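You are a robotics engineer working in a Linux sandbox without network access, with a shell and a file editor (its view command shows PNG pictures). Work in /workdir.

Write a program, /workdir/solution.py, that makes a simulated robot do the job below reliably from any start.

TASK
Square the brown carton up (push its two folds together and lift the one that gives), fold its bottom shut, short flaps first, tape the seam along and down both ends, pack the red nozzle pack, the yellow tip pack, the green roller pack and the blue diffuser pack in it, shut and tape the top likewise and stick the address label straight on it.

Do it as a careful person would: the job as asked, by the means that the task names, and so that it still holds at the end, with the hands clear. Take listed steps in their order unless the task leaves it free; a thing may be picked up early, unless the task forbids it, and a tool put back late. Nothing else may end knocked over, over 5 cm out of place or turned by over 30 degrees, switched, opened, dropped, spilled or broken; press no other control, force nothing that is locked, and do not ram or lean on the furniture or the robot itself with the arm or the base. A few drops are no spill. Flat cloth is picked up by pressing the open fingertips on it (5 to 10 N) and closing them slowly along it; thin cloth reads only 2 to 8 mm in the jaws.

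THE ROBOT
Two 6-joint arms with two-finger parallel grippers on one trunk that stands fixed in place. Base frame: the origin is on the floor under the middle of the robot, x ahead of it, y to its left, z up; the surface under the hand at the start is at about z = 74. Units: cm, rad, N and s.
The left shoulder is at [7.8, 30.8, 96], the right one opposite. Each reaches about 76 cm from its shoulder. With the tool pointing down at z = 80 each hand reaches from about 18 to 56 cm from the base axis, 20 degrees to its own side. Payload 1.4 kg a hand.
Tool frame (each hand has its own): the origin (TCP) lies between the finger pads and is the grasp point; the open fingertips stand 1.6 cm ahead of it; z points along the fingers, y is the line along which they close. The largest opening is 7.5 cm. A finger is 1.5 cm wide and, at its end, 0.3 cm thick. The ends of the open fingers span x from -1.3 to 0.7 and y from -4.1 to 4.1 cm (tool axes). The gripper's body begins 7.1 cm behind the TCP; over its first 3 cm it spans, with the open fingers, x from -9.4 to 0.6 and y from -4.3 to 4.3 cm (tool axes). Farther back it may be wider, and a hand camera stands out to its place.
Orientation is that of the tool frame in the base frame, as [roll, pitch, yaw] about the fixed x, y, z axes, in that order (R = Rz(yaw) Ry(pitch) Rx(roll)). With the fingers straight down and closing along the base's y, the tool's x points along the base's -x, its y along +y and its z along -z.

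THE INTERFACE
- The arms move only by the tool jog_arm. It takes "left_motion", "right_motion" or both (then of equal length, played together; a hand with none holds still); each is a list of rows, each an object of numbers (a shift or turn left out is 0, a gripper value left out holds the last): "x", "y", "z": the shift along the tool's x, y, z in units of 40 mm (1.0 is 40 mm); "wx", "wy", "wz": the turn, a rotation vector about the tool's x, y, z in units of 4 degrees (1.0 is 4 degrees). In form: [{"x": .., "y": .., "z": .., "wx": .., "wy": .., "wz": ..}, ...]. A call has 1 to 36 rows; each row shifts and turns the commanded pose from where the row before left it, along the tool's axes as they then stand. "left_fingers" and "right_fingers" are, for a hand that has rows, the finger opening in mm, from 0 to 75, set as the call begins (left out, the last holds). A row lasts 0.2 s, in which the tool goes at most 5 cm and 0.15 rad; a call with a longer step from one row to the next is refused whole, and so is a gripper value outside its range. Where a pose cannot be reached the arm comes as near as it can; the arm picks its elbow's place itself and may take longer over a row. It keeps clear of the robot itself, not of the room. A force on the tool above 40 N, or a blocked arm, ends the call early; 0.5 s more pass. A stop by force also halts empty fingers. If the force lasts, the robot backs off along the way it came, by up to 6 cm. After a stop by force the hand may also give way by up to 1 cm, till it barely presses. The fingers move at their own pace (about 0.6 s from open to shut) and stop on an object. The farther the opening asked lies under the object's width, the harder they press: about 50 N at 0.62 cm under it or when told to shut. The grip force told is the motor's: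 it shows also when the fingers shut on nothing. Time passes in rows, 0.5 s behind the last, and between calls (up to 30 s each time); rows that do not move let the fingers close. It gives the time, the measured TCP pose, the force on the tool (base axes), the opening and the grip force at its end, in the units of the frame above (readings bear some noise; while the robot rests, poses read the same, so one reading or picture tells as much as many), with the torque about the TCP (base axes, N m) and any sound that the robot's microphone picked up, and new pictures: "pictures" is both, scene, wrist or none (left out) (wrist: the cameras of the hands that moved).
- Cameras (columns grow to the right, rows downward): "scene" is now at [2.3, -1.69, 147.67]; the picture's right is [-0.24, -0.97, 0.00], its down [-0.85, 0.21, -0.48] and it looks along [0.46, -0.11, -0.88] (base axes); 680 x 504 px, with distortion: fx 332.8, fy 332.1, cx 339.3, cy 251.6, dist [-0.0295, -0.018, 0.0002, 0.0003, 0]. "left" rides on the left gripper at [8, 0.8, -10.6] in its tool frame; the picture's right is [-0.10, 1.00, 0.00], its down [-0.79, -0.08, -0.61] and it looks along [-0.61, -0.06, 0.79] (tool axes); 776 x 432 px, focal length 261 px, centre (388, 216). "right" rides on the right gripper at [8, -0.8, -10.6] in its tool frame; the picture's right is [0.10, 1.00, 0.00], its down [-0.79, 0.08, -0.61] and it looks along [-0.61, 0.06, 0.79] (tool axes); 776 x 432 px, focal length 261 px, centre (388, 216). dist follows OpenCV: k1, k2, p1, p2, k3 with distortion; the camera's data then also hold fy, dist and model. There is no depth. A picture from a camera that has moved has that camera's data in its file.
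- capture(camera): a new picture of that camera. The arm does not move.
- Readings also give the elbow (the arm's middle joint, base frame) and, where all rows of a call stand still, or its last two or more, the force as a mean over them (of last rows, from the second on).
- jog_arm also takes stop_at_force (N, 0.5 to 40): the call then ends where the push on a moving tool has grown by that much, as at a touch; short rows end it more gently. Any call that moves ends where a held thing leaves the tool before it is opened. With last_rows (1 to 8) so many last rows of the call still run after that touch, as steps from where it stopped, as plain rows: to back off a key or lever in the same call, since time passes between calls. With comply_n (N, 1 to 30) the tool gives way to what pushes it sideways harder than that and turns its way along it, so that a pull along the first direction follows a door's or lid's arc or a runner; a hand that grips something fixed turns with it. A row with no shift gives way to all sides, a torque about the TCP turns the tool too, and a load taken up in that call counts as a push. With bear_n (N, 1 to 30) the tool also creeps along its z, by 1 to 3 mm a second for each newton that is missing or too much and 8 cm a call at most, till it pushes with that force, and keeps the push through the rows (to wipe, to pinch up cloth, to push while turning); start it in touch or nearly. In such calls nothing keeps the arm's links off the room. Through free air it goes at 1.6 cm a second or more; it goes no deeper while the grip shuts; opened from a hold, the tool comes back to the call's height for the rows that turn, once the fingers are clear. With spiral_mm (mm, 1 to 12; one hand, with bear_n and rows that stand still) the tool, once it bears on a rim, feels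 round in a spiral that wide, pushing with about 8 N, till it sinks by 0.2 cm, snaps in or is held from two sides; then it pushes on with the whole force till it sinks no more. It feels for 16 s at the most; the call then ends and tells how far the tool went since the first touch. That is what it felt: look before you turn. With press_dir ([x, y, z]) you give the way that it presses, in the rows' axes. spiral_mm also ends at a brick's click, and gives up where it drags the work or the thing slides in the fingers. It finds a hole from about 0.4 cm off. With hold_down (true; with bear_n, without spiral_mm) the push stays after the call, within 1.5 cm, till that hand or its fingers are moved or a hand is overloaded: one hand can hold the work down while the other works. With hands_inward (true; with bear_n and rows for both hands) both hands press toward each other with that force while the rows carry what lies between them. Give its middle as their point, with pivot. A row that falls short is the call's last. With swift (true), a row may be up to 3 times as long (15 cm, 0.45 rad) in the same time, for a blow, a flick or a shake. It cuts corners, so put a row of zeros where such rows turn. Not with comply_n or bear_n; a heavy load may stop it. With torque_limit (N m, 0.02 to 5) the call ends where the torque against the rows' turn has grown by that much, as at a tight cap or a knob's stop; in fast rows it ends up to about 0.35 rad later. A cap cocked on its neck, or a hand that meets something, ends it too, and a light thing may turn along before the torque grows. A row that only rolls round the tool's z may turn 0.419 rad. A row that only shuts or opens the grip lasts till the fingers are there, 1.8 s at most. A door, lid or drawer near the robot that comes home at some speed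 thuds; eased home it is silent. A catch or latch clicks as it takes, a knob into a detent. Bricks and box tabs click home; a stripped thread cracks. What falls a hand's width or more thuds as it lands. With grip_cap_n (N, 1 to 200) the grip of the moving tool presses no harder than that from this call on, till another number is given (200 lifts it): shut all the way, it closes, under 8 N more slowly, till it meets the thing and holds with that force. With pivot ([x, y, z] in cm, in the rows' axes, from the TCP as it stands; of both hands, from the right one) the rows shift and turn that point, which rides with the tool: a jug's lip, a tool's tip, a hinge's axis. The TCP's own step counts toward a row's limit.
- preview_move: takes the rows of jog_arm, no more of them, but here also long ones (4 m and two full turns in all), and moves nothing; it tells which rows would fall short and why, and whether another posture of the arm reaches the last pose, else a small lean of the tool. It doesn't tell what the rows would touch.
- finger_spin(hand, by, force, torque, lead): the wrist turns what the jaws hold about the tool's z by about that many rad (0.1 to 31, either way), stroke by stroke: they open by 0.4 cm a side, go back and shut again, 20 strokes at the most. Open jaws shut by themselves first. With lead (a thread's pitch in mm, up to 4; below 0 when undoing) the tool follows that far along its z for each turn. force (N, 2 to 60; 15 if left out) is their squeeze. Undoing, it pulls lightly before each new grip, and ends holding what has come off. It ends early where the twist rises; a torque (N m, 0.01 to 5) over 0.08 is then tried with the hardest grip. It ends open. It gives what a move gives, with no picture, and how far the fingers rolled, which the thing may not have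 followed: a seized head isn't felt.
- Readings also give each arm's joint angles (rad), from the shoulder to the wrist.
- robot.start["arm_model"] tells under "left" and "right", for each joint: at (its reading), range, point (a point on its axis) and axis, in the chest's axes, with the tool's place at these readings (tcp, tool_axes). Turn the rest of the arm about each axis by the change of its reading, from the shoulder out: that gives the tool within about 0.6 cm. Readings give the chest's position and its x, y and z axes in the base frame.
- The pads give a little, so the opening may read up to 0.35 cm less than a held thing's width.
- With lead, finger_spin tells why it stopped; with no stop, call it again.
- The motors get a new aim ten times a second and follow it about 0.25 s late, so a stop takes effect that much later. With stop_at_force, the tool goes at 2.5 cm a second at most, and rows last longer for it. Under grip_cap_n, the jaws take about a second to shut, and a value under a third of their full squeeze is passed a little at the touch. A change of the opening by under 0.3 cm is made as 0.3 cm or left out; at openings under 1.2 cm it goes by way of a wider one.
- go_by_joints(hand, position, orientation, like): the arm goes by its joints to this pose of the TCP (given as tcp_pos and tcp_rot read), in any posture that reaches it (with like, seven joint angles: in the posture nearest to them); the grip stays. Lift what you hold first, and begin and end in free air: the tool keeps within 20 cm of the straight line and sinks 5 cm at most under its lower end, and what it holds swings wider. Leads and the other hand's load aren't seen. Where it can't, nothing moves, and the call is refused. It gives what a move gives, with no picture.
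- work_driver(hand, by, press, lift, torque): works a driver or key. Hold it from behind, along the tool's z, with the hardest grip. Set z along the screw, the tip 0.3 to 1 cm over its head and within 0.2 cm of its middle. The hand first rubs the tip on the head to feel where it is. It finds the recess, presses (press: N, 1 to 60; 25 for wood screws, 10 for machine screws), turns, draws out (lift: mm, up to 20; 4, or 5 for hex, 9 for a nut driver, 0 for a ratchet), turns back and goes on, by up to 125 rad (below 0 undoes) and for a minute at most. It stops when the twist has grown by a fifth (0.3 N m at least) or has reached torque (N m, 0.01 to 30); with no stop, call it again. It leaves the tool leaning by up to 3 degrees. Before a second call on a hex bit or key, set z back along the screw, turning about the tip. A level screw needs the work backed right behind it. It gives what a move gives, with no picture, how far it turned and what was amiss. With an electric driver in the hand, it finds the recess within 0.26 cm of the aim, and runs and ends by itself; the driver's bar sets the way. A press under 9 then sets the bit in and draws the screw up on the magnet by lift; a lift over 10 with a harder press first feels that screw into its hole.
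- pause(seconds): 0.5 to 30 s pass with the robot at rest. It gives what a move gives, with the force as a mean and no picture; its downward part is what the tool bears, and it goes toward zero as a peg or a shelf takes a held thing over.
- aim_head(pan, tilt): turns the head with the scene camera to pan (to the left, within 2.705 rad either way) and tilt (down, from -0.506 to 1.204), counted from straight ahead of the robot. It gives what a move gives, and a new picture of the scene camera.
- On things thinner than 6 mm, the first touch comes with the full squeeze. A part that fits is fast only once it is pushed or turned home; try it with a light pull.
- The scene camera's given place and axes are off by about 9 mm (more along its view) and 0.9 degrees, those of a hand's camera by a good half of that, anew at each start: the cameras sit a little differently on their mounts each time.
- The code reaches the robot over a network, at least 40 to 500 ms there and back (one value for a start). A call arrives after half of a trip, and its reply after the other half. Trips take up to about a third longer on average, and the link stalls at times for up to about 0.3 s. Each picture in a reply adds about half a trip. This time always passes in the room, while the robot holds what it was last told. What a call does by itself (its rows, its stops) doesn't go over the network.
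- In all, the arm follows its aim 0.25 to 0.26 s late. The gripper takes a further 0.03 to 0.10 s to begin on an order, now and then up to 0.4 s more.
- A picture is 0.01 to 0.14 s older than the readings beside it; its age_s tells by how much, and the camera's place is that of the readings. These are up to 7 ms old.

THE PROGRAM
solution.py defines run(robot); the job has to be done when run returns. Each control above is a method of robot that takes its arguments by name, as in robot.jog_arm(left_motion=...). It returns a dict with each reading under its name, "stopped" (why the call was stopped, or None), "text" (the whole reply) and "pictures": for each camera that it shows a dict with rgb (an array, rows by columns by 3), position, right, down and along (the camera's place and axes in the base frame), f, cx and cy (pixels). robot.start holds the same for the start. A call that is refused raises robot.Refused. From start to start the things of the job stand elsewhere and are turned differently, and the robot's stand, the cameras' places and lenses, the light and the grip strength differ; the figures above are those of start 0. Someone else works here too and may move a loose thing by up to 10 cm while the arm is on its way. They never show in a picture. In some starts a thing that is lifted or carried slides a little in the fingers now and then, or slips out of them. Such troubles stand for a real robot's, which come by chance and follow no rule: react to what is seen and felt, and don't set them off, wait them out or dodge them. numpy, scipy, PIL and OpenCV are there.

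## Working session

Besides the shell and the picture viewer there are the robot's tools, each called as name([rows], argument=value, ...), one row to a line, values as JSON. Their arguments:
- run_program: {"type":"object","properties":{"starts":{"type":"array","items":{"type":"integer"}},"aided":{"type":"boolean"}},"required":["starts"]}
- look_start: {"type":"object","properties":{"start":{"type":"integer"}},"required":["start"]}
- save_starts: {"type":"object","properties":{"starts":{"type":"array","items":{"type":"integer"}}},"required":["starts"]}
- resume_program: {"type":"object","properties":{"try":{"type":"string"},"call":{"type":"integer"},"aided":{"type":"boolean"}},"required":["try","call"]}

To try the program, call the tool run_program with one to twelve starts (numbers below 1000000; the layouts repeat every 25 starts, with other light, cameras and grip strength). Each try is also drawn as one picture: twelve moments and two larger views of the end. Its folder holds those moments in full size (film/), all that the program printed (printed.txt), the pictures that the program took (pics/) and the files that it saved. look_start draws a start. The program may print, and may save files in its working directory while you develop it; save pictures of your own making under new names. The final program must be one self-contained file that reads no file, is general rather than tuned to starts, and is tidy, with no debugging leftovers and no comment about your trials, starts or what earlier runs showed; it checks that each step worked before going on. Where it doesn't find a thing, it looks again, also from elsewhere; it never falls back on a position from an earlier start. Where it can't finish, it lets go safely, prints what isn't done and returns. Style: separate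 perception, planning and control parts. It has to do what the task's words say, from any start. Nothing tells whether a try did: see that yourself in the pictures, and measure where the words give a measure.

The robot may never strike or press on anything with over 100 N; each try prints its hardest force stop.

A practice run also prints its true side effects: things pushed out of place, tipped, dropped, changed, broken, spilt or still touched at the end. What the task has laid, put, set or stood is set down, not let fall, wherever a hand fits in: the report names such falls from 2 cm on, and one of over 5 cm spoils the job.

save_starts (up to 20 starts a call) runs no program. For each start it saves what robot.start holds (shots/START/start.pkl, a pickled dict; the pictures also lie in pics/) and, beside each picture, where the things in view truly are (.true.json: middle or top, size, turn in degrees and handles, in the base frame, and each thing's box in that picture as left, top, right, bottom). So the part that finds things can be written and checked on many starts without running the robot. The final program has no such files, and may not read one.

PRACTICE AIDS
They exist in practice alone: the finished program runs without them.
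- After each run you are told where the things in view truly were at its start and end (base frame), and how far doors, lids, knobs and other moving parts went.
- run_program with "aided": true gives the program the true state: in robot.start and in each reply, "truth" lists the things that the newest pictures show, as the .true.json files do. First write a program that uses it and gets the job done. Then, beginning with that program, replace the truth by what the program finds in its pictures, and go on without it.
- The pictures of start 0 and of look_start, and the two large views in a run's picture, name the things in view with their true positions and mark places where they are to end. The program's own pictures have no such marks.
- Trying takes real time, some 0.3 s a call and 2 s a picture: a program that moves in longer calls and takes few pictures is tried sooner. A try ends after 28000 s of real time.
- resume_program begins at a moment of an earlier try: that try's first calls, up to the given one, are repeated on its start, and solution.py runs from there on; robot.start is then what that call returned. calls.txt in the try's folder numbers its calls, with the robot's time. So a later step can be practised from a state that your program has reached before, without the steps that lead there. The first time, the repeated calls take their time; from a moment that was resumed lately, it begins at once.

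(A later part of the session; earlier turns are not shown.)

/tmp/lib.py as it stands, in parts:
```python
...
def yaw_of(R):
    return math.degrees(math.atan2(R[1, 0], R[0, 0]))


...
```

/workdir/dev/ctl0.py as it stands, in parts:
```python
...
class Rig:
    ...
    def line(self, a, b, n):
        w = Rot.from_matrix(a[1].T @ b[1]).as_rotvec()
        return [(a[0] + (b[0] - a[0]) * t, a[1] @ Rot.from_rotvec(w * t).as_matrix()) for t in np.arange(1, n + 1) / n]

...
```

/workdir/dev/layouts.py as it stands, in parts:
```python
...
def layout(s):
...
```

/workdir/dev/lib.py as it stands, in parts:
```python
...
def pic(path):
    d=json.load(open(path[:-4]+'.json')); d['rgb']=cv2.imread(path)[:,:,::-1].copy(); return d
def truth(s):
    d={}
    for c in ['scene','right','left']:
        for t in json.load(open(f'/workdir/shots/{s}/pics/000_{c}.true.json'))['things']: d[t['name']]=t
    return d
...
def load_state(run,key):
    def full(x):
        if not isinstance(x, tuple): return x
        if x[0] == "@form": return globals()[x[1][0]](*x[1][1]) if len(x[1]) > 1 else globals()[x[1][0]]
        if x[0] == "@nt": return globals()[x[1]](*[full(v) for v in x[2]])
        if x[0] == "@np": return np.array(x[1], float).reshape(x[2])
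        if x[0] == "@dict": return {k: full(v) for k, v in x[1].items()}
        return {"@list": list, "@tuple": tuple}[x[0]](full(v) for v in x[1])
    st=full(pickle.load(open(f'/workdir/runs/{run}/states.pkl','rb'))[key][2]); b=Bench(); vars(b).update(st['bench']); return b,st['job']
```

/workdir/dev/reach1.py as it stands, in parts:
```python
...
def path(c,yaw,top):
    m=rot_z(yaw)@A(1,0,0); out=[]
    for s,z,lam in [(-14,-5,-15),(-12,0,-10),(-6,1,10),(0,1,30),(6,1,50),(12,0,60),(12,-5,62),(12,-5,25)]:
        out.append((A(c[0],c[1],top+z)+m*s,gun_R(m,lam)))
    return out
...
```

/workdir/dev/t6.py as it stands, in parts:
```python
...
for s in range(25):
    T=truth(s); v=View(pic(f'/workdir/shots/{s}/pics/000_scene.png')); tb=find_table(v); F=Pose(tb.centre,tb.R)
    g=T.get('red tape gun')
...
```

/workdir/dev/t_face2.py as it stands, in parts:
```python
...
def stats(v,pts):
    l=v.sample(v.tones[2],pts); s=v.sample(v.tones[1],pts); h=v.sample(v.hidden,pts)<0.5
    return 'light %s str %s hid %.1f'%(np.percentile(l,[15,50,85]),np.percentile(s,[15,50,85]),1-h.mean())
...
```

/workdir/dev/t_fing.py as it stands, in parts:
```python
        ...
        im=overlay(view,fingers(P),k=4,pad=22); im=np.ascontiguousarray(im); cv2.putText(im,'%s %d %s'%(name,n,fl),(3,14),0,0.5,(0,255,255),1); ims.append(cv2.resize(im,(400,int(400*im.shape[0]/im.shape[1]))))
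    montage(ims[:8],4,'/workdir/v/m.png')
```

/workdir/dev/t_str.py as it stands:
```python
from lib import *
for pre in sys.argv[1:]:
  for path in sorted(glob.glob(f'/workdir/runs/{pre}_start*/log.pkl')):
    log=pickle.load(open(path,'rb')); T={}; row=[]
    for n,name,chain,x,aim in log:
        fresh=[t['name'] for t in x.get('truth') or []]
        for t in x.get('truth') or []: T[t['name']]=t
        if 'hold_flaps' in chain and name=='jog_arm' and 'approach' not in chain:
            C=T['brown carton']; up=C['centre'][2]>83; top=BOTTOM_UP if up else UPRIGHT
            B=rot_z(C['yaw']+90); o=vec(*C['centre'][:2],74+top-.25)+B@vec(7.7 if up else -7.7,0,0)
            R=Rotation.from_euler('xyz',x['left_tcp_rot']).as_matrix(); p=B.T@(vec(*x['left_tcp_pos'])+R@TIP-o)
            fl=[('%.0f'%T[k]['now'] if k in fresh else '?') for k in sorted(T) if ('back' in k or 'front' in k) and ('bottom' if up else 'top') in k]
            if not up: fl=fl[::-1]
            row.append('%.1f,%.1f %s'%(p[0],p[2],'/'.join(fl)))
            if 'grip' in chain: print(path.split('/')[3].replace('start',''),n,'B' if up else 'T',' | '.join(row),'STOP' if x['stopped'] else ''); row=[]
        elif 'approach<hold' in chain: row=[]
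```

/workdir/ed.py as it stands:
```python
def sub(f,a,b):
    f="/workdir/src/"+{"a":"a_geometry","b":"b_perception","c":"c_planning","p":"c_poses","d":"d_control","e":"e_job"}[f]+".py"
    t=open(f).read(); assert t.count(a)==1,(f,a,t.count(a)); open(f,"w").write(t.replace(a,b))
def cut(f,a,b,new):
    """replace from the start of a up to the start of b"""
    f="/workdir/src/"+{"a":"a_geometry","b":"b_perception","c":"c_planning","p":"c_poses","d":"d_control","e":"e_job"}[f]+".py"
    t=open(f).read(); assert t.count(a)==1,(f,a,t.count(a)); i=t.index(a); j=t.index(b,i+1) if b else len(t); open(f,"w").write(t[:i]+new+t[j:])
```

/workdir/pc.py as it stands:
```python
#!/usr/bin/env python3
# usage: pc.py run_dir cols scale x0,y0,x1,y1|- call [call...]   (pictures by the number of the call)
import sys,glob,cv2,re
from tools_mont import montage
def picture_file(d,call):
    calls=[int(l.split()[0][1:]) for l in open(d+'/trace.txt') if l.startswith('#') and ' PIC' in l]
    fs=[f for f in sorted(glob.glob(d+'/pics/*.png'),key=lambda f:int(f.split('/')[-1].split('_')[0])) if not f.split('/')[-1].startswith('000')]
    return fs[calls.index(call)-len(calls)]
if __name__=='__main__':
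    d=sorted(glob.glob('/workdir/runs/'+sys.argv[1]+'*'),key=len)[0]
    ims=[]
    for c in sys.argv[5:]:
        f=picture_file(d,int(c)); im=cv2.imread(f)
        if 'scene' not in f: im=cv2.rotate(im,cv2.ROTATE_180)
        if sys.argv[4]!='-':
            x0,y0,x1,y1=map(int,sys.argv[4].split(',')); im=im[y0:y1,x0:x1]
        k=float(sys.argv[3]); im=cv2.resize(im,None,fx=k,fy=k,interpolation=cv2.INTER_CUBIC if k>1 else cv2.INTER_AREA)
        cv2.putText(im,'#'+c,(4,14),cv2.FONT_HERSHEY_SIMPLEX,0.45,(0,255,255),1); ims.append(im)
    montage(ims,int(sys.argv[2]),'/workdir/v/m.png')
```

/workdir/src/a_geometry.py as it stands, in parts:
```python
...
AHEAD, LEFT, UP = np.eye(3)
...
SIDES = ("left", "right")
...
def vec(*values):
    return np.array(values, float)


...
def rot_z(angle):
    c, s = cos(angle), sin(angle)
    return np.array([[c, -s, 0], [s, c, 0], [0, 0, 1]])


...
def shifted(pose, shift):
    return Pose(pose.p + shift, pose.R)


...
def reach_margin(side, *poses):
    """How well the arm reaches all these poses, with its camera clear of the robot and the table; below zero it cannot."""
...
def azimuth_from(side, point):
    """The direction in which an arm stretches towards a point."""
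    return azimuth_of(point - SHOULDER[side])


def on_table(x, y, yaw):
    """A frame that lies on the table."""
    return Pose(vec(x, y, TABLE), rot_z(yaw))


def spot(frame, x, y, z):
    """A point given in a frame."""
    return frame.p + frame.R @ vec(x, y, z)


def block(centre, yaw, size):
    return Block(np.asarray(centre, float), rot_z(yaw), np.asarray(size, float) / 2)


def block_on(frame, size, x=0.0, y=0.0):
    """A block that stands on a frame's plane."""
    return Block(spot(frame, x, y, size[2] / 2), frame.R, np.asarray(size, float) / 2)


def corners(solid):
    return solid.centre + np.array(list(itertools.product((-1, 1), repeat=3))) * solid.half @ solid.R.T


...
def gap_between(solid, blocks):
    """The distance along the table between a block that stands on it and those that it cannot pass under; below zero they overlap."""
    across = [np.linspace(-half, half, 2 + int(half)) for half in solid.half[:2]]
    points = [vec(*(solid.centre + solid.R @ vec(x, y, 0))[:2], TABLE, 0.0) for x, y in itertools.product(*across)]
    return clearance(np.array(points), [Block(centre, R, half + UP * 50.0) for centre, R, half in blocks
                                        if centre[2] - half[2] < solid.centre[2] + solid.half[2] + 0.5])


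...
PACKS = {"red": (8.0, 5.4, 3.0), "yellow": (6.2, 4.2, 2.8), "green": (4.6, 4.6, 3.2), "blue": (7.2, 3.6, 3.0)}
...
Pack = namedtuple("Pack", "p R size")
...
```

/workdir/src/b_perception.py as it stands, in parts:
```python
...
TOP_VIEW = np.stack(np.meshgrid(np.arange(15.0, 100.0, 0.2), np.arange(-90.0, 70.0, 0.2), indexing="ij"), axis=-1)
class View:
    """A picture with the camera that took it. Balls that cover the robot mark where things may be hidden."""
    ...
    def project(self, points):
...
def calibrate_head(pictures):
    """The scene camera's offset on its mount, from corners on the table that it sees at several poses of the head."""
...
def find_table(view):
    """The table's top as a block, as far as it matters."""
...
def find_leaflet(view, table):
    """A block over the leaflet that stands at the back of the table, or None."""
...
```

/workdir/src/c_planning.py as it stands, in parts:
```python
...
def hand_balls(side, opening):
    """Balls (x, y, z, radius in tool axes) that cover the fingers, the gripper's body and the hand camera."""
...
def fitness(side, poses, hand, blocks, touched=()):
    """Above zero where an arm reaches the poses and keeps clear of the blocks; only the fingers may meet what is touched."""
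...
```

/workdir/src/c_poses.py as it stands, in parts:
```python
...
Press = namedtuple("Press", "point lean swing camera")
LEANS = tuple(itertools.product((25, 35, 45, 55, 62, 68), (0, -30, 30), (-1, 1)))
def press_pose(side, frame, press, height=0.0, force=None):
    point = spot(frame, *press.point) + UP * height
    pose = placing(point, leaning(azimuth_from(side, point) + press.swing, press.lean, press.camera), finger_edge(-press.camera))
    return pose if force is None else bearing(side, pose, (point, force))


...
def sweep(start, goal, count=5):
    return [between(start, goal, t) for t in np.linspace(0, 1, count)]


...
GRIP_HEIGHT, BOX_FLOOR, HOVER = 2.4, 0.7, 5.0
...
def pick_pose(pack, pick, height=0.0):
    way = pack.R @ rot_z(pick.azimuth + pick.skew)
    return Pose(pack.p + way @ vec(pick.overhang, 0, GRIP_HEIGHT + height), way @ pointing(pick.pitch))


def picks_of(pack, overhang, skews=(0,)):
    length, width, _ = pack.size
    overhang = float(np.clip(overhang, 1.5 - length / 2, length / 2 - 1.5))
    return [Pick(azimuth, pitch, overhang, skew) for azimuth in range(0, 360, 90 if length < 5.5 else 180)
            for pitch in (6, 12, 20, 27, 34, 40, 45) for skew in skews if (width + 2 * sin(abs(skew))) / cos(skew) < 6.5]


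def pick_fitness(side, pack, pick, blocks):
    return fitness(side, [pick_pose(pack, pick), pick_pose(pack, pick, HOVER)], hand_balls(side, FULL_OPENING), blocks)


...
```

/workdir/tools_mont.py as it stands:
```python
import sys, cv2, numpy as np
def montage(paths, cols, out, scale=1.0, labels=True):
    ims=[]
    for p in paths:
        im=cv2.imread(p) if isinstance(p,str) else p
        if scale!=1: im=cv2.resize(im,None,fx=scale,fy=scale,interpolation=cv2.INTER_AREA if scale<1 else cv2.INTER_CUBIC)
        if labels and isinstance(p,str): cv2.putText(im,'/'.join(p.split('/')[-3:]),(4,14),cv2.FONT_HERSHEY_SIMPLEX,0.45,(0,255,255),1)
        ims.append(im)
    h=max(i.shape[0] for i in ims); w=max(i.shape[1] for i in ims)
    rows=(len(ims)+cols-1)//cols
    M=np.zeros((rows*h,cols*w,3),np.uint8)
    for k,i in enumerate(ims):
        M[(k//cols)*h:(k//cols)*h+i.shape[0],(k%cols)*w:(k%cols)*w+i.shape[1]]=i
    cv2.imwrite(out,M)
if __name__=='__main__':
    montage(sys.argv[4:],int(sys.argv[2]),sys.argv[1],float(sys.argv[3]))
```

View /workdir/runs/109_start19/pics/063_scene.png

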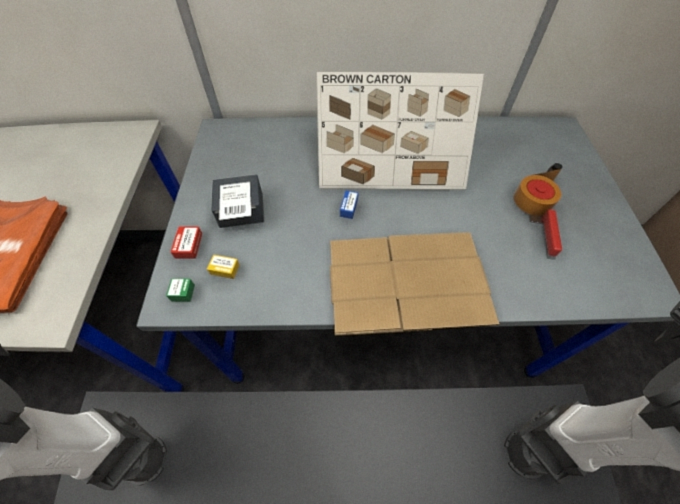

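```bash
cd /workdir && cat > dev/t_p19.py <<'E'
from lib import *
import layouts
b,j=load_state('109_start19','c10')
b.packs['red']=Pack(*on_table(54.9,37.6,-1),PACKS['red']); b.packs['green']=Pack(*on_table(41.1,35.8,0),PACKS['green'])
print('leaflet',b.leaflet)
print({k:v for k,v in truth(19).items() if 'lea' in k or 'sheet' in k or 'instr' in k} if os.path.exists('/workdir/shots/19') else '')
pack=b.packs['blue']
for side in SIDES:
    r=sorted(((pick_fitness(side,pack,p,b.blocks('blue','carton')),reach_margin(side,pick_pose(pack,p),pick_pose(pack,p,HOVER)),p) for p in picks_of(pack,0.0,(0,14,-14,27,-27,38,-38))),reverse=True)[:4]
    print(side); [print('  ',round(a,3),round(c,3),p) for a,c,p in r]
    r=sorted(((pick_fitness(side,pack,p,b.blocks('blue','carton')),reach_margin(side,pick_pose(pack,p),pick_pose(pack,p,HOVER)),p) for o in(-1,-2.1) for p in picks_of(pack,o,(0,14,-14,27,-27,38,-38))),reverse=True)[:4]
    print(side,'overhang'); [print('  ',round(a,3),round(c,3),p) for a,c,p in r]
blocks=b.blocks('blue','carton')
for side in SIDES:
  for swing in (0,25,-25):
    away = rot_z(azimuth_from(side, pack.p) + swing) @ AHEAD
    frames = sweep(pack, shifted(pack, -3.5 * away), 3)
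    edge = 0.5 / np.abs(pack.R.T @ away / pack.size).max()
    pt=tuple(pack.R.T @ away * (edge + 1.3) + UP * (pack.size[2] - 0.4))
    out=[]
    for lean in LEANS:
        press=Press(pt,*lean)
        poses = [press_pose(side, frame, press) for frame in frames] + [press_pose(side, frames[0], press, 3.0)]
        out.append((round(fitness(side, poses, hand_balls(side, 0.0), blocks),3),round(reach_margin(side,*poses),3),lean))
    print(side,swing,round(min(gap_between(block_on(frame, pack.size), blocks) for frame in frames[1:]),2),spot(pack,*pt),sorted(out,reverse=True)[:3])
E
cd dev && python3 t_p19.py; grep -n "def find_leaflet" -A22 ../src/b_perception.py
```

```text
leaflet [Block(centre=array([ 79.66, -18.83,  87.5 ]), R=array([[ 0.97, -0.22,  0.  ],
       [ 0.22,  0.97,  0.  ],
       [ 0.  ,  0.  ,  1.  ]]), half=array([10. , 21. , 13.5]))]
{}
left
   -0.204 -0.204 Pick(azimuth=180, pitch=45, overhang=0.0, skew=-14)
   -0.215 -0.215 Pick(azimuth=180, pitch=45, overhang=0.0, skew=-27)
   -0.257 -0.257 Pick(azimuth=180, pitch=45, overhang=0.0, skew=0)
   -0.27 -0.27 Pick(azimuth=180, pitch=45, overhang=0.0, skew=-38)
left overhang
   -0.03 -0.03 Pick(azimuth=180, pitch=45, overhang=-2.1, skew=-14)
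   -0.044 -0.044 Pick(azimuth=180, pitch=45, overhang=-2.1, skew=-27)
   -0.095 -0.095 Pick(azimuth=180, pitch=45, overhang=-2.1, skew=0)
   -0.111 -0.111 Pick(azimuth=180, pitch=45, overhang=-2.1, skew=-38)
right
   -0.07 -0.07 Pick(azimuth=180, pitch=40, overhang=0.0, skew=38)
   -0.076 -0.076 Pick(azimuth=180, pitch=40, overhang=0.0, skew=27)
   -0.113 -0.113 Pick(azimuth=180, pitch=45, overhang=0.0, skew=0)
   -0.132 -0.132 Pick(azimuth=180, pitch=40, overhang=0.0, skew=14)
right overhang
   -0.052 -0.052 Pick(azimuth=180, pitch=45, overhang=-1.0, skew=0)
   -0.056 -0.056 Pick(azimuth=180, pitch=40, overhang=-1.0, skew=14)
   -0.094 0.079 Pick(azimuth=180, pitch=45, overhang=-2.1, skew=14)
   -0.099 -0.099 Pick(azimuth=180, pitch=34, overhang=-2.1, skew=38)
left 0 -2.78 [71.22 -6.49 76.6 ] [(-0.053, -0.053, (55, 0, 1)), (-0.053, -0.053, (55, 0, -1)), (-0.059, -0.059, (55, 30, -1))]
left 25 -2.98 [71.7  -4.37 76.6 ] [(-0.004, -0.004, (55, 0, 1)), (-0.004, -0.004, (55, 0, -1)), (-0.01, -0.01, (55, 30, -1))]
left -25 -3.4 [69.09 -7.2  76.6 ] [(-0.146, -0.146, (45, 30, -1)), (-0.146, -0.146, (45, -30, 1)), (-0.158, -0.158, (45, 0, 1))]
right 0 -3.09 [70.91 -2.24 76.6 ] [(-0.011, -0.011, (68, 30, 1)), (-0.011, -0.011, (68, -30, -1)), (-0.071, -0.071, (62, 30, 1))]
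right 25 -3.38 [69.04 -1.48 76.6 ] [(-0.061, -0.061, (55, 30, 1)), (-0.061, -0.061, (55, -30, -1)), (-0.081, -0.081, (35, 30, -1))]
right -25 -3.05 [71.73 -4.16 76.6 ] [(-0.013, -0.013, (68, 30, 1)), (-0.013, -0.013, (68, -30, -1)), (-0.073, -0.073, (62, 30, 1))]
176:def find_leaflet(view, table):
177-    """A block over the leaflet that stands at the back of the table, or None."""
178-    _, strength, light = view.tones
179-    paper = view.from_above((strength > 0.07) & (strength < 0.25) & (light > 0.05), TABLE) > 0.5
180-    local = np.abs((TOP_VIEW - table.centre[:2]) @ table.R[:2, :2])
181-    paper &= (local[..., 1] < table.half[1]) & (TOP_VIEW[..., 0] > 55) & (TOP_VIEW[..., 0] < 90)
182-    paper = cv2.morphologyEx(cv2.morphologyEx(paper.astype(np.uint8), cv2.MORPH_CLOSE, np.ones((15, 15))), cv2.MORPH_OPEN, np.ones((7, 7)))
183-    count, names, stats, _ = cv2.connectedComponentsWithStats(paper)
184-    wide = [k for k in range(1, count) if stats[k, cv2.CC_STAT_WIDTH] > 100]
185-    if not wide:
186-        return None
187-    points = TOP_VIEW[names == max(wide, key=lambda k: stats[k, cv2.CC_STAT_AREA])]
188-    yaw = max(range(-45, 46, 2), key=lambda a: np.sum(points @ rot_z(a)[:2, 0] < np.min(points @ rot_z(a)[:2, 0]) + 1.0))
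189-    local = points @ rot_z(yaw)[:2, :2]
190-    foot = local[local[:, 0] < local[:, 0].min() + 3.0]
191-    x, y, _ = rot_z(yaw) @ vec(foot[:, 0].min(), (foot[:, 1].min() + foot[:, 1].max()) / 2, 0)
192-    return block_on(on_table(x, y, yaw), (20.0, max(np.ptp(foot[:, 1]), 42.0), 27.0), x=10.0)
193-
194-
195-def cylinder(middle, radius, half):
196-    around = np.radians(np.arange(0, 360, 20))
197-    return middle + np.vstack([np.column_stack([radius * np.cos(around), radius * np.sin(around), 0 * around + z]) for z in (-half, half)])
198-
```

```bash
cd /workdir && grep -n "TOP_VIEW =" -A3 src/*.py; ls shots | head -40; cat dev/layouts.py | head -40; ls runs | grep -c .; ls dev/*.py | tr '\n' ' '
```

```text
src/b_perception.py:12:TOP_VIEW = np.stack(np.meshgrid(np.arange(15.0, 100.0, 0.2), np.arange(-90.0, 70.0, 0.2), indexing="ij"), axis=-1)
src/b_perception.py-13-
src/b_perception.py-14-
src/b_perception.py-15-class View:
0
1
10
11
12
13
14
15
16
17
18
19
2
20
21
22
23
24
3
4
5
6
7
8
9
from lib import *
EDGES={0:(32.8,34.8),1:(33,45),2:(28,44),3:(28,34.8),4:(25,44),5:(29,52),6:(35,38),7:(31,37),8:(33,40),9:(33,34.8),10:(28,45),11:(25,35),12:(33,39.8),13:(28,45),14:(29,35),15:(24,36),16:(37.6,44.8),17:(32,38),18:(33,45),19:(31,45),20:(34,39),21:(28.2,34.6),22:(22,48),23:(28,35),24:(28,40)}
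GUNS={0:(64,-64.4,34.5),12:(65,-57.8,-9),3:(58.6,-64.3,30.7),9:(60.3,-62.3,30.4)}
for f in glob.glob('/workdir/runs/073_*/cal.pkl'):
    s=int(f.split('start')[1].split('/')[0])
    for d in pickle.load(open(f,'rb')):
        for t in d[1].get('truth') or []:
            if 'gun' in t['name']: GUNS[s]=(*t['centre'][:2],t['yaw'])
GUNS[5]=(56.8,-42.5,15)
if os.path.exists('/workdir/dev/seen.json'):
    for k,v in json.load(open('/workdir/dev/seen.json')).items(): EDGES[int(k)]=v['edges']; GUNS[int(k)]=v['gun']
def layout(s):
    T=truth(s); e=EDGES[s]; rnd=np.random.default_rng(s)
    F=lambda t,d: on_table(*t['centre'][:2],wrap(t['yaw']+d))
    table=block((e[0]+40,e[1]-62,TABLE),0,(80,124,0))
    carton=F(T['brown carton'],90)
    g=GUNS.get(s)
    while g is None or min(gap_between(b,[flat_block(carton)]) for b in gun_blocks(on_table(*g)))<2: g=(rnd.uniform(e[0]+13,e[0]+32),rnd.uniform(-64,-43),rnd.uniform(-10,35))
    packs={n:F([t for k,t in T.items() if k.startswith(n) and 'pack' in k][0],0) for n in PACKS}
    return dict(table=table,carton=carton,gun=on_table(*g),label=F(T['address label'],90),packs=packs,leaflet=block((e[0]+60,-28,87.5),0,(20,42,27)))
def show(f): return None if f is None else '(%.0f,%.0f,%.0f)'%(f.p[0],f.p[1],yaw_of(f.R))
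187
dev/cam.py dev/col.py dev/ctl0.py dev/drysim.py dev/e1.py dev/e10.py dev/e11.py dev/e12.py dev/e13.py dev/e14.py dev/e15.py dev/e16.py dev/e17.py dev/e18.py dev/e19.py dev/e2.py dev/e20.py dev/e21.py dev/e22.py dev/e23.py dev/e24.py dev/e25.py dev/e26.py dev/e27.py dev/e28.py dev/e29.py dev/e3.py dev/e30.py dev/e31.py dev/e32.py dev/e4.py dev/e5.py dev/e6.py dev/e7.py dev/e8.py dev/e9.py dev/flaps.py dev/flat.py dev/force.py dev/kin.py dev/lag.py dev/last.py dev/layouts.py dev/lib.py dev/lib2.py dev/list.py dev/names.py dev/off.py dev/p5.py dev/reach1.py dev/reach2.py dev/reach3.py dev/reach4.py dev/reach5.py dev/reach6.py dev/reach7.py dev/reach8.py dev/rig.py dev/roller.py dev/s_clamp.py dev/s_fold.py dev/s_label.py dev/s_pack.py dev/s_pinch.py dev/s_roll.py dev/s_roll2.py dev/s_tape.py dev/show.py dev/survey.py dev/t1.py dev/t10.py dev/t2.py dev/t20.py dev/t3.py dev/t4.py dev/t5.py dev/t6.py dev/t7.py dev/t8.py dev/t9.py dev/t_ang.py dev/t_aside.py dev/t_blk.py dev/t_body.py dev/t_body2.py dev/t_cap.py dev/t_cup.py dev/t_end.py dev/t_endcol.py dev/t_face.py dev/t_face2.py dev/t_far.py dev/t_fing.py dev/t_flaps.py dev/t_fold.py dev/t_fold2.py dev/t_g.py dev/t_h.py dev/t_h2.py dev/t_help.py dev/t_hold.py dev/t_home.py dev/t_lag.py dev/t_meet.py dev/t_meet2.py dev/t_nip.py dev/t_nip2.py dev/t_p.py dev/t_p19.py dev/t_p2.py dev/t_pinch.py dev/t_place.py dev/t_plough.py dev/t_plough2.py dev/t_rol.py dev/t_roll.py dev/t_roll2.py dev/t_roller.py dev/t_scan.py dev/t_scan2.py dev/t_short.py dev/t_sq.py dev/t_st.py dev/t_st2.py dev/t_str.py dev/t_strip.py dev/t_tape_rule.py dev/t_tmp.py dev/t_tp.py dev/top.py dev/txt.py dev/walls.py dev/wrap.py dev/x1.py dev/x2.py dev/x20.py dev/x21.py dev/x3.py dev/x30.py dev/x31.py dev/x32.py dev/x4.py dev/x_anchor.py dev/x_blk.py dev/xt.py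 
```

```bash
cd /workdir && cat > /tmp/ed1.py <<'E'
from ed import sub,cut
cut('b','''    points = TOP_VIEW[names == max(wide''','''def cylinder''','''    sheet = names == max(wide, key=lambda k: stats[k, cv2.CC_STAT_AREA])
    columns = np.flatnonzero(sheet.any(axis=0))
    front = TOP_VIEW[sheet.argmax(axis=0)[columns], columns]
    lines = [(yaw, front @ rot_z(yaw)[:2, :2]) for yaw in range(-30, 31)]
    yaw, foot = max(((yaw, local[np.abs(local[:, 0] - depth) < 0.5]) for yaw, local in lines for depth in local[::8, 0]), key=lambda line: len(line[1]))
    x, y, _ = rot_z(yaw) @ vec(foot[:, 0].min(), (foot[:, 1].min() + foot[:, 1].max()) / 2, 0)
    return block_on(on_table(x, y, yaw), (20.0, max(np.ptp(foot[:, 1]), 42.0), 27.0), x=10.0)


''')
E
cat > dev/t_leaf.py <<'E'
from lib import *
import re
seen={}
for d in sorted(glob.glob('/workdir/runs/1*_start*')+glob.glob('/workdir/runs/09*_start*')):
    s=int(d.split('start')[1]); 
    if os.path.exists(d+'/states.pkl') and os.path.exists(d+'/pics/006_scene.png'): seen[s]=d
print(sorted(seen))
out=[]
for s in range(25):
    v=View(pic(f'/workdir/shots/{s}/pics/000_scene.png'))
    t=find_table(v); b=find_leaflet(v,t)
    if b is None: print(s,None); continue
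    f=b.centre-b.R[:,0]*10
    print(s,f[:2],round(yaw_of(b.R)),b.half[1]*2,'table front',round(t.centre[0]-t.half[0],1))
    c=corners(b); c=c[c[:,2]<80] if len(c)>4 else c
    im=v.rgb[:,:,::-1].copy()
    P=v.project(np.array([f+b.R[:,1]*k*b.half[1]-UP*13.5 for k in(-1,1)]))
    cv2.line(im,tuple(P[0].astype(int)),tuple(P[1].astype(int)),(0,0,255),1)
    m=P.mean(0).astype(int); x0=np.clip(m[0]-150,0,380); y0=np.clip(m[1]-90,0,360); o=im[y0:y0+140,x0:x0+300].copy(); cv2.putText(o,str(s),(3,14),0,.5,(0,255,255)); out.append(o)
while len(out)%5: out.append(out[0]*0)
cv2.imwrite('/workdir/v/m.png',np.vstack([np.hstack(out[i:i+5]) for i in range(0,len(out),5)]))
E
PYTHONPATH=/workdir python3 /tmp/ed1.py && cd dev && python3 t_leaf.py
```

```text
[0, 1, 2, 3, 4, 5, 6, 7, 9, 10, 11, 12, 16, 19, 21]
0 [ 87.44 -28.46] -3 42.0 table front 33.4
1 None
2 [ 80.38 -19.83] 2 42.0 table front 27.6
3 None
4 None
5 [ 62.9  -55.04] -30 42.0 table front 19.6
6 None
7 [ 77.69 -23.46] -4 42.0 table front 18.6
8 None
9 [ 82.6  -21.35] -3 42.0 table front 32.8
10 [ 67.74 -10.62] 7 42.0 table front 18.8
11 None
12 [ 62.55 -38.6 ] -25 42.0 table front 31.2
13 None
14 None
15 None
16 None
17 None
18 None
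19 [71.85 -4.88] -2 42.0 table front 31.8
20 [ 86.74 -22.45] -3 42.0 table front 33.0
21 [ 82.93 -30.42] 1 42.0 table front 30.0
22 None
23 None
24 None
```

```bash
cd /workdir && ls -d runs/07[0-9]_* | tr '\n' ' '; ls runs/109_start19/pics | head -20; head -14 runs/109_start19/calls.txt; sed -n 1,25p dev/survey.py
```

```text
runs/070_start5 runs/071_start5 runs/072_start5 runs/073_start0 runs/073_start12 runs/073_start16 runs/073_start21 runs/073_start3 runs/073_start9 runs/074_start0 runs/074_start1 runs/074_start2 runs/074_start5 runs/075_start1 runs/075_start2 runs/075_start3 runs/075_start5 runs/076_start1 runs/077_start5 runs/078_start5 runs/079_start5 000_left.json
000_left.png
000_right.json
000_right.png
000_scene.json
000_scene.png
003_scene.json
003_scene.png
004_scene.json
004_scene.png
005_scene.json
005_scene.png
006_scene.json
006_scene.png
007_scene.json
007_scene.png
008_scene.json
008_scene.png
009_scene.json
009_scene.png
1 5.2 s jog_arm
2 7.0 s aim_head
3 8.7 s aim_head
4 10.3 s aim_head
5 12.0 s aim_head
6 13.4 s aim_head
7 13.8 s capture
8 14.1 s capture
9 14.3 s capture
10 14.6 s capture
11 20.3 s jog_arm
12 21.3 s jog_arm
13 21.4 s capture
14 23.4 s jog_arm
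import sys; sys.path.insert(0,'/workdir')
exec(open('/workdir/dev/off.py').read())
from tools_mont import montage
ims=[]
for s in range(25):
    v=load('/workdir/shots/%d/pics/000_scene.png'%s)
    xs=np.arange(100,10,-0.4); ys=np.arange(50,-80,-0.4)
    P=np.stack([np.repeat(xs[:,None],len(ys),1),np.repeat(ys[None],len(xs),0),np.full((len(xs),len(ys)),74.0)],-1)
    px=v.project(P).astype(np.float32)
    im=cv2.remap(cv2.cvtColor(v.rgb,cv2.COLOR_RGB2BGR),px[...,0],px[...,1],cv2.INTER_LINEAR)
    for x in (20,40,60,80): cv2.line(im,(0,int((100-x)/0.4)),(12,int((100-x)/0.4)),(0,255,255),1)
    for y in (30,0,-30,-60): cv2.line(im,(int((50-y)/0.4),213),(int((50-y)/0.4),225),(0,255,255),1)
    cv2.putText(im,str(s),(14,14),0,0.5,(0,255,255),1); ims.append(im)
montage(ims,5,'/workdir/v/m.png')
```

```bash
cd /workdir && cat > dev/t_leaf.py <<'E'
from lib import *
runs={}
for d in sorted(glob.glob('/workdir/runs/*_start*')):
    s=int(d.split('start')[1])
    try: c=open(d+'/calls.txt').read().split('\n')
    except: continue
    if len(c)>7 and all('aim_head' in l for l in c[1:6]) and 'capture' in c[6] and os.path.exists(d+'/pics/008_scene.png'): runs.setdefault(s,[]).append(d)
print(sorted(runs))
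out=[]
for s in sorted(runs):
    d=runs[s][-1]
    mount=calibrate_head([pic(f'{d}/pics/00{k}_scene.png') for k in (3,4,5,6,7)][::-1])
    v=View(pic(f'{d}/pics/008_scene.png'),mount)
    t=find_table(v); b=find_leaflet(v,t)
    if b is None: print(s,None); continue
    f=b.centre-b.R[:,0]*10
    print(s,f[:2],round(yaw_of(b.R)),b.half[1]*2,'table front',round(t.centre[0]-t.half[0],1))
    im=v.rgb[:,:,::-1].copy()
    P=v.project(np.array([f+b.R[:,1]*k*b.half[1]-UP*13.5 for k in(-1,1)]))
    cv2.line(im,tuple(P[0].astype(int)),tuple(P[1].astype(int)),(0,0,255),1)
    m=P.mean(0).astype(int); x0=np.clip(m[0]-150,0,380); y0=np.clip(m[1]-90,0,360); o=im[y0:y0+140,x0:x0+300].copy(); cv2.putText(o,str(s),(3,14),0,.5,(0,255,255)); out.append(o)
while len(out)%5: out.append(out[0]*0)
cv2.imwrite('/workdir/v/m.png',np.vstack([np.hstack(out[i:i+5]) for i in range(0,len(out),5)]))
E
cd dev && python3 t_leaf.py
```

```text
[0, 1, 2, 3, 4, 5, 6, 7, 8, 9, 10, 11, 12, 16, 17, 19, 21, 23, 24]
0 [ 87.16 -27.89] -1 42.0 table front 32.8
1 [ 86.  -25.6] 0 42.0 table front 33.0
2 [ 80.78 -27.42] 2 42.01629413084562 table front 28.2
3 [ 80.03 -34.85] -4 42.0 table front 28.0
4 [ 75.8 -25.4] 0 42.0 table front 23.2
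5 [ 79.04 -25.41] 1 42.0040746404314 table front 27.8
6 [ 83.07 -32.94] -5 42.11907569664641 table front 33.0
7 [ 75.07 -32.04] -4 42.0 table front 28.2
8 [ 76.89 -32.3 ] -16 42.0 table front 32.8
9 [ 81.8  -31.88] -2 42.0 table front 33.0
10 [ 71.65 -19.37] 5 42.0 table front 22.8
11 [ 76.18 -40.73] 2 42.0 table front 23.0
12 [ 84.08 -36.74] 3 42.26777266162668 table front 33.0
16 [ 77.21 -20.73] -5 42.0 table front 37.8
17 [ 86.  -30.1] 0 42.0 table front 33.0
19 [ 73.75 -16.87] -2 42.0 table front 32.8
21 [ 81.2 -35.4] 0 42.0000000000006 table front 28.2
23 [ 80.8 -40.7] 0 42.2000000000006 table front 28.0
24 [ 81.14 -24.31] 1 42.207534660750134 table front 28.2
```

View /workdir/v/m.png

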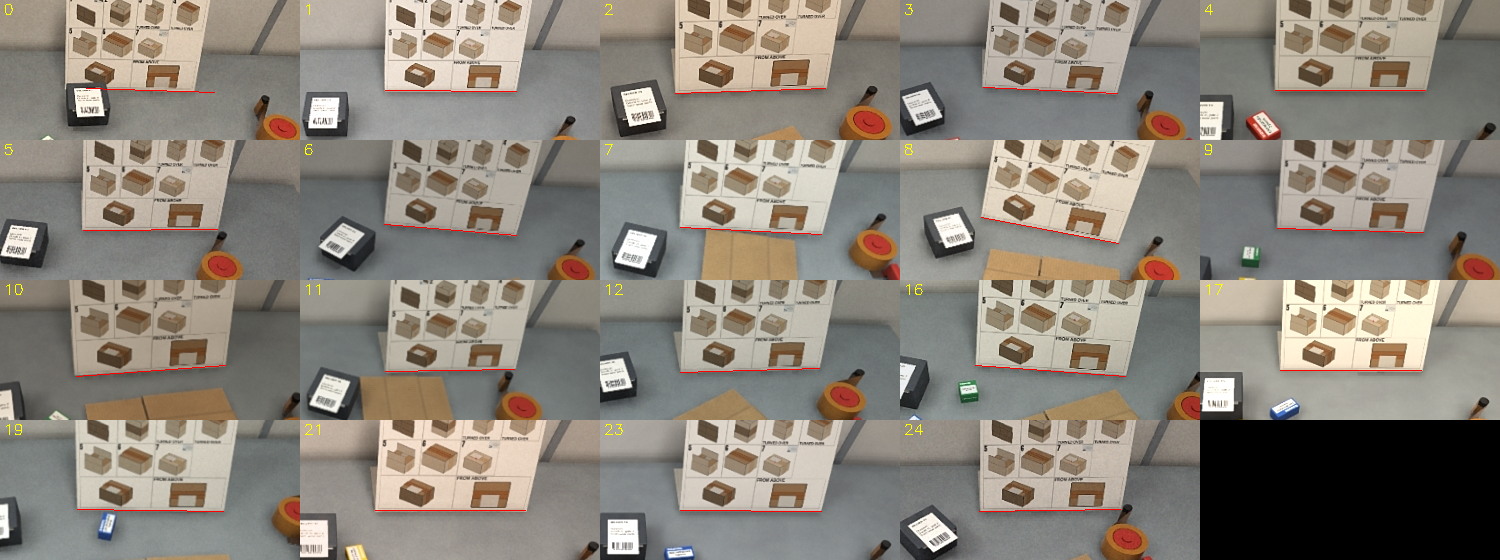

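```bash
cd /workdir/dev && sed -i "s/^print('leaflet',b.leaflet)/b.leaflet=[block_on(on_table(73.75,-16.87,-2),(20.0,42.0,27.0),x=10.0)]/" t_p19.py && python3 t_p19.py; cd ..; grep -n "def reach_margin" -B32 -A22 src/a_geometry.py
```

```text
{}
left
   -0.204 -0.204 Pick(azimuth=180, pitch=45, overhang=0.0, skew=-14)
   -0.215 -0.215 Pick(azimuth=180, pitch=45, overhang=0.0, skew=-27)
   -0.257 -0.257 Pick(azimuth=180, pitch=45, overhang=0.0, skew=0)
   -0.27 -0.27 Pick(azimuth=180, pitch=45, overhang=0.0, skew=-38)
left overhang
   -0.03 -0.03 Pick(azimuth=180, pitch=45, overhang=-2.1, skew=-14)
   -0.044 -0.044 Pick(azimuth=180, pitch=45, overhang=-2.1, skew=-27)
   -0.095 -0.095 Pick(azimuth=180, pitch=45, overhang=-2.1, skew=0)
   -0.111 -0.111 Pick(azimuth=180, pitch=45, overhang=-2.1, skew=-38)
right
   0.079 0.079 Pick(azimuth=180, pitch=45, overhang=0.0, skew=38)
   0.079 0.079 Pick(azimuth=180, pitch=45, overhang=0.0, skew=27)
   0.02 0.02 Pick(azimuth=180, pitch=45, overhang=0.0, skew=14)
   -0.07 -0.07 Pick(azimuth=180, pitch=40, overhang=0.0, skew=38)
right overhang
   0.103 0.103 Pick(azimuth=180, pitch=40, overhang=-2.1, skew=38)
   0.095 0.095 Pick(azimuth=180, pitch=40, overhang=-2.1, skew=27)
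   0.079 0.079 Pick(azimuth=180, pitch=45, overhang=-1.0, skew=38)
   0.079 0.079 Pick(azimuth=180, pitch=45, overhang=-1.0, skew=27)
left 0 5.13 [71.22 -6.49 76.6 ] [(0.122, 0.122, (68, 0, 1)), (0.122, 0.122, (68, 0, -1)), (0.107, 0.107, (68, 30, -1))]
left 25 5.32 [71.7  -4.37 76.6 ] [(0.15, 0.155, (68, 30, -1)), (np.float64(0.143), 0.17, (68, 0, 1)), (np.float64(0.138), 0.17, (68, 0, -1))]
left -25 4.64 [69.09 -7.2  76.6 ] [(0.15, 0.244, (68, 0, 1)), (0.15, 0.244, (68, 0, -1)), (0.15, 0.229, (68, 30, -1))]
right 0 5.15 [70.91 -2.24 76.6 ] [(0.15, np.float64(0.41), (68, 0, -1)), (0.15, 0.4, (62, 0, -1)), (0.15, np.float64(0.389), (62, 0, 1))]
right 25 4.69 [69.04 -1.48 76.6 ] [(0.15, np.float64(0.507), (62, 0, -1)), (0.15, np.float64(0.41), (68, 0, -1)), (0.15, 0.405, (55, 0, 1))]
right -25 5.32 [71.73 -4.16 76.6 ] [(0.15, np.float64(0.23), (68, -30, 1)), (0.15, np.float64(0.175), (62, -30, 1)), (np.float64(0.142), np.float64(0.41), (68, 0, -1))]
139-    span = math.hypot(out, high)
140-    elbow = math.acos(min(1.0, max(-1.0, (span ** 2 - UPPER_ARM ** 2 - FOREARM ** 2) / (2 * UPPER_ARM * FOREARM))))
141-    lift = math.atan2(out, high) - math.atan2(FOREARM * math.sin(elbow), UPPER_ARM + FOREARM * math.cos(elbow))
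142-    q = vec(m * pan, lift, elbow + FOREARM_BEND, pitch - lift - elbow - FOREARM_BEND, math.pi / 2 + m * bend, m * roll)
143-    return q, min((q - JOINT_LOW).min(), (JOINT_HIGH - q).min(), (UPPER_ARM + FOREARM - span) / 12.0)
144-
145-
146-def arm_chain(side, q):
147-    """For joint angles: the places and axes of the six joints, and the tool pose."""
148-    m = INWARD[side]
149-    plane = rot_z(math.degrees(m * q[0]))
150-    pitch = q[1] + q[2] + q[3]
151-    places = [SHOULDER[side], SHOULDER[side] + SHOULDER_OUT * plane[:, 0]]
152-    for length, angle in ((UPPER_ARM, q[1]), (FOREARM, q[1] + q[2] - FOREARM_BEND), (WRIST_LINK, pitch)):
153-        places.append(places[-1] + length * (math.sin(angle) * plane[:, 0] + math.cos(angle) * UP))
154-    wrist = plane @ rot_y(math.degrees(pitch))
155-    R = wrist @ rot_x(math.degrees(m * (q[4] - math.pi / 2))) @ rot_z(math.degrees(m * q[5]))
156-    axes = [m * UP, plane[:, 1], plane[:, 1], plane[:, 1], m * wrist[:, 0], m * R[:, 2]]
157-    tool = Pose(places[4] + HAND_LINK * R[:, 2] + HAND_CRANK * R[:, 0], R)
158-    return np.array(places + [places[4]]), np.array(axes), tool
159-
160-
161-def camera_head(side, pose):
162-    return pose.p + pose.R @ (CAMERA_HEAD * vec(1, -INWARD[side], 1))
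163-
164-
165-def shoulder_room(side, pose):
166-    """How far the hand's camera is from meeting the foot of its own arm."""
167-    x, y, z = camera_head(side, pose) - SHOULDER[side]
168-    return math.hypot(x, y, max(z, 0)) - 11.0
169-
170-
171:def reach_margin(side, *poses):
172-    """How well the arm reaches all these poses, with its camera clear of the robot and the table; below zero it cannot."""
173-    least = np.inf
174-    for pose in poses:
175-        x, _, z = camera_head(side, pose)
176-        room = min(math.hypot(max(x - STAND_FRONT, 0), max(z - STAND_TOP, 0)) - 3.0, z - TABLE - 3.5, shoulder_room(side, pose))
177-        least = min(least, solve_joints(side, pose)[1], room / 12.0)
178-    return least
179-
180-
181-def within_reach(side, pose):
182-    """The pose itself, or the one that the arm comes to with its joints held just within their limits."""
183-    q, margin = solve_joints(side, pose)
184-    if margin > 0.01 and q[2] > STRAIGHTEST:
185-        return pose
186-    q[1] -= max(STRAIGHTEST - q[2], 0) / 2
187-    q[3] -= max(STRAIGHTEST - q[2], 0) / 2
188-    q[2] = max(q[2], STRAIGHTEST)
189-    return arm_chain(side, np.clip(q, JOINT_LOW + 0.012, JOINT_HIGH - 0.012))[2]
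190-
191-
192-def bearing(side, pose, *loads):
193-    """The command under which the soft arm stands at a pose while the hand exerts forces; a load is (point, force in N).
```

```bash
cd /workdir/dev && python3 - <<'E'
import re
s=open('layouts.py').read()
if 'LEAF=' not in s:
    s=s.replace("def layout(s):","LEAF={0:(87.2,-27.9,-1),1:(86,-25.6,0),2:(80.8,-27.4,2),3:(80,-34.9,-4),4:(75.8,-25.4,0),5:(79,-25.4,1),6:(83,-33,-5),7:(75,-32,-4),8:(76.9,-32.3,-16),9:(81.8,-31.9,-2),10:(71.7,-19.4,5),11:(76.2,-40.7,2),12:(84,-36.7,3),16:(77.2,-20.7,-5),17:(86,-30,0),19:(73.75,-16.9,-2),21:(81.2,-35.4,0),23:(80.8,-40.7,0),24:(81.1,-24.3,1)}\ndef layout(s):")
    s=s.replace("leaflet=block((e[0]+60,-28,87.5),0,(20,42,27)))","leaflet=block_on(on_table(*LEAF.get(s,(e[0]+48,-28,0))),(20,42,27),x=10.0))")
    open('layouts.py','w').write(s)
E
cat seen.json | head -c 600; echo; python3 t_str.py 109; cat t_fing.py
```

```text
109_1 167 B -0.4,4.7 52/53 | -0.1,3.0 68/69 | -0.3,1.3 90/86 | -0.3,1.2 90/86 | 1.1,1.0 90/90 
109_1 393 T 0.2,5.0 50/52 | 0.1,3.1 64/71 | -0.1,1.3 90/87 | -0.1,1.2 90/88 | 0.4,1.1 90/90 
109_10 174 B -0.0,4.4 54/53 | 0.3,2.0 73/59 | 0.2,0.4 88/82 | 0.2,0.1 90/87 | 0.9,0.0 90/90 
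109_10 407 T 0.2,4.7 53/53 | 0.5,2.2 70/60 | 0.4,0.5 89/84 | 0.4,0.3 90/87 | 0.8,0.2 90/90 
109_11 164 B -0.6,4.5 52/54 | -0.2,2.7 64/72 | -0.0,0.9 85/90 | -0.1,0.8 86/91 | -1.0,0.7 90/91 
109_11 399 T -0.1,4.9 52/54 | -0.1,2.7 62/73 | 0.1,1.0 84/90 | 0.1,0.9 84/90 | -0.6,0.8 90/90 
109_16 186 B 0.7,4.7 50/25 | 2.6,1.2 58/25 | 3.7,-0.1 53/25 | 3.8,-0.2 53/25 | 5.4,-0.1 39/25 
109_16 287 B -0.2,4.3 53/53 | 0.1,2.4 66/67 | 0.2,0.6 86/89 | 0.2,0.3 89/90 | -0.3,0.3 90/90 
109_16 530 T -0.1,4.8 53/53 | 0.2,2.4 64/68 | 0.3,0.5 87/90 | 0.2,0.4 88/90 | -0.2,0.4 90/90 
109_2 187 B -0.2,5.1 53/58 | 0.0,3.2 67/78 | -0.2,1.6 91/91 | -0.2,1.6 91/91 | 0.3,1.6 91/91 
109_2 508 T 0.3,5.3 50/58 | 0.3,3.2 62/77 | 0.3,1.8 87/89 | 0.2,1.5 90/90 | 0.4,1.5 90/90 
109_2 625 T -0.0,4.8 90/90 | 0.2,1.9 90/90 | 0.1,1.6 90/90 | 0.1,1.2 90/90 | 0.0,1.5 90/90 
109_2 707 T 0.3,4.9 90/90 | 0.5,1.8 90/90 | 0.4,1.5 90/90 | 0.3,1.4 90/90 | 0.3,1.5 90/90 
109_2 830 T 0.3,5.2 90/90 | 0.4,1.8 90/90 | 0.4,1.5 90/90 | 0.3,1.1 90/90 | 0.2,1.4 90/90 
109_21 217 B -0.2,4.9 53/55 | 0.1,2.9 62/73 | 0.2,1.1 88/90 | -0.0,0.9 90/90 | 0.3,0.9 90/90 
109_21 476 T -0.2,5.0 52/55 | 0.2,2.8 61/74 | 0.2,1.1 86/89 | 0.2,1.0 90/90 | 0.1,0.9 90/90 
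109_21 556 T 0.2,4.7 90/90 | 0.6,1.3 90/90 | 0.4,0.9 90/90 | 0.6,0.8 90/90 | 0.0,0.8 90/90 
109_21 637 T 0.5,4.7 90/90 | 0.7,1.4 90/90 | 0.6,0.9 90/90 | 0.6,0.9 90/90 | 0.3,0.9 90/90 
109_21 717 T 0.1,4.7 90/90 | 0.5,1.3 90/90 | 0.3,0.9 90/90 | 0.3,0.8 90/90 | -0.0,0.8 90/90 
109_5 156 B -0.3,4.4 56/53 | -0.3,2.9 68/65 | -0.4,1.0 90/88 | -0.3,0.9 90/88 | 0.4,0.8 90/90 
109_5 394 T -0.1,4.9 52/53 | -0.2,2.7 69/68 | -0.4,1.0 90/88 | -0.4,0.9 90/90 | -0.1,0.8 90/90 
109_9 257 B -0.3,4.5 53/53 | -1.5,1.1 80/52 | -1.5,-0.3 90/52 | -1.5,-0.4 90/52 | -3.2,0.1 53/41 STOP
from lib import *
import re
sys.path.insert(0,'/workdir')
from pc import picture_file
def cases(pres):
 for pre in pres:
  for d in sorted(glob.glob(f'/workdir/runs/{pre}*')):
    st=pickle.load(open(d+'/states.pkl','rb'))
    if 1 not in st: continue
    mount=np.array(st[1][2][1]['eyes'][1]['mount'][1])
    log=pickle.load(open(d+'/log.pkl','rb')); T={}; last=None
    for k,(n,name,chain,x,aim) in enumerate(log):
        for t in x.get('truth') or []: T[t['name']]=t
        if 'picture' in chain and last and 'approach<hold_flaps' in last[0] and k+2<len(log):
            y=last[1]; P=Pose(vec(*y['left_tcp_pos']),Rotation.from_euler('xyz',y['left_tcp_rot']).as_matrix())
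            C=T['brown carton']; up=C['centre'][2]>83; top=BOTTOM_UP if up else UPRIGHT
            B=rot_z(C['yaw']+90); box=Pose(vec(*C['centre'][:2],74)+B@vec(7.7 if up else -7.7,0,0),B)
            U={t['name']:t for t in log[k+2][3].get('truth') or []}
            fl=[round(U[k]['now']) for k in sorted(U) if ('back' in k or 'front' in k) and ('bottom' if up else 'top') in k]
            yield d.split('/')[-1],n,View(pic(picture_file(d,n)),mount),P,box,top,fl if up else fl[::-1]
        last=(chain,x)
def fingers(P,opening=7.5):
    return [np.array([spot(P,x,s*(opening/2+t),1.6-back) for back in (0,8.7) for x in (0.6,-0.7-back) for t in (0,min(FINGER_THICKNESS+0.25*back,2.2))]) for s in (-1,1)]
if __name__=='__main__':
    ims=[]
    for name,n,view,P,box,top,fl in cases(sys.argv[1:]):
        if min(fl)>88: continue
        im=overlay(view,fingers(P),k=4,pad=22); im=np.ascontiguousarray(im); cv2.putText(im,'%s %d %s'%(name,n,fl),(3,14),0,0.5,(0,255,255),1); ims.append(cv2.resize(im,(400,int(400*im.shape[0]/im.shape[1]))))
    montage(ims[:8],4,'/workdir/v/m.png')cat: seen.json: No such file or directory
```

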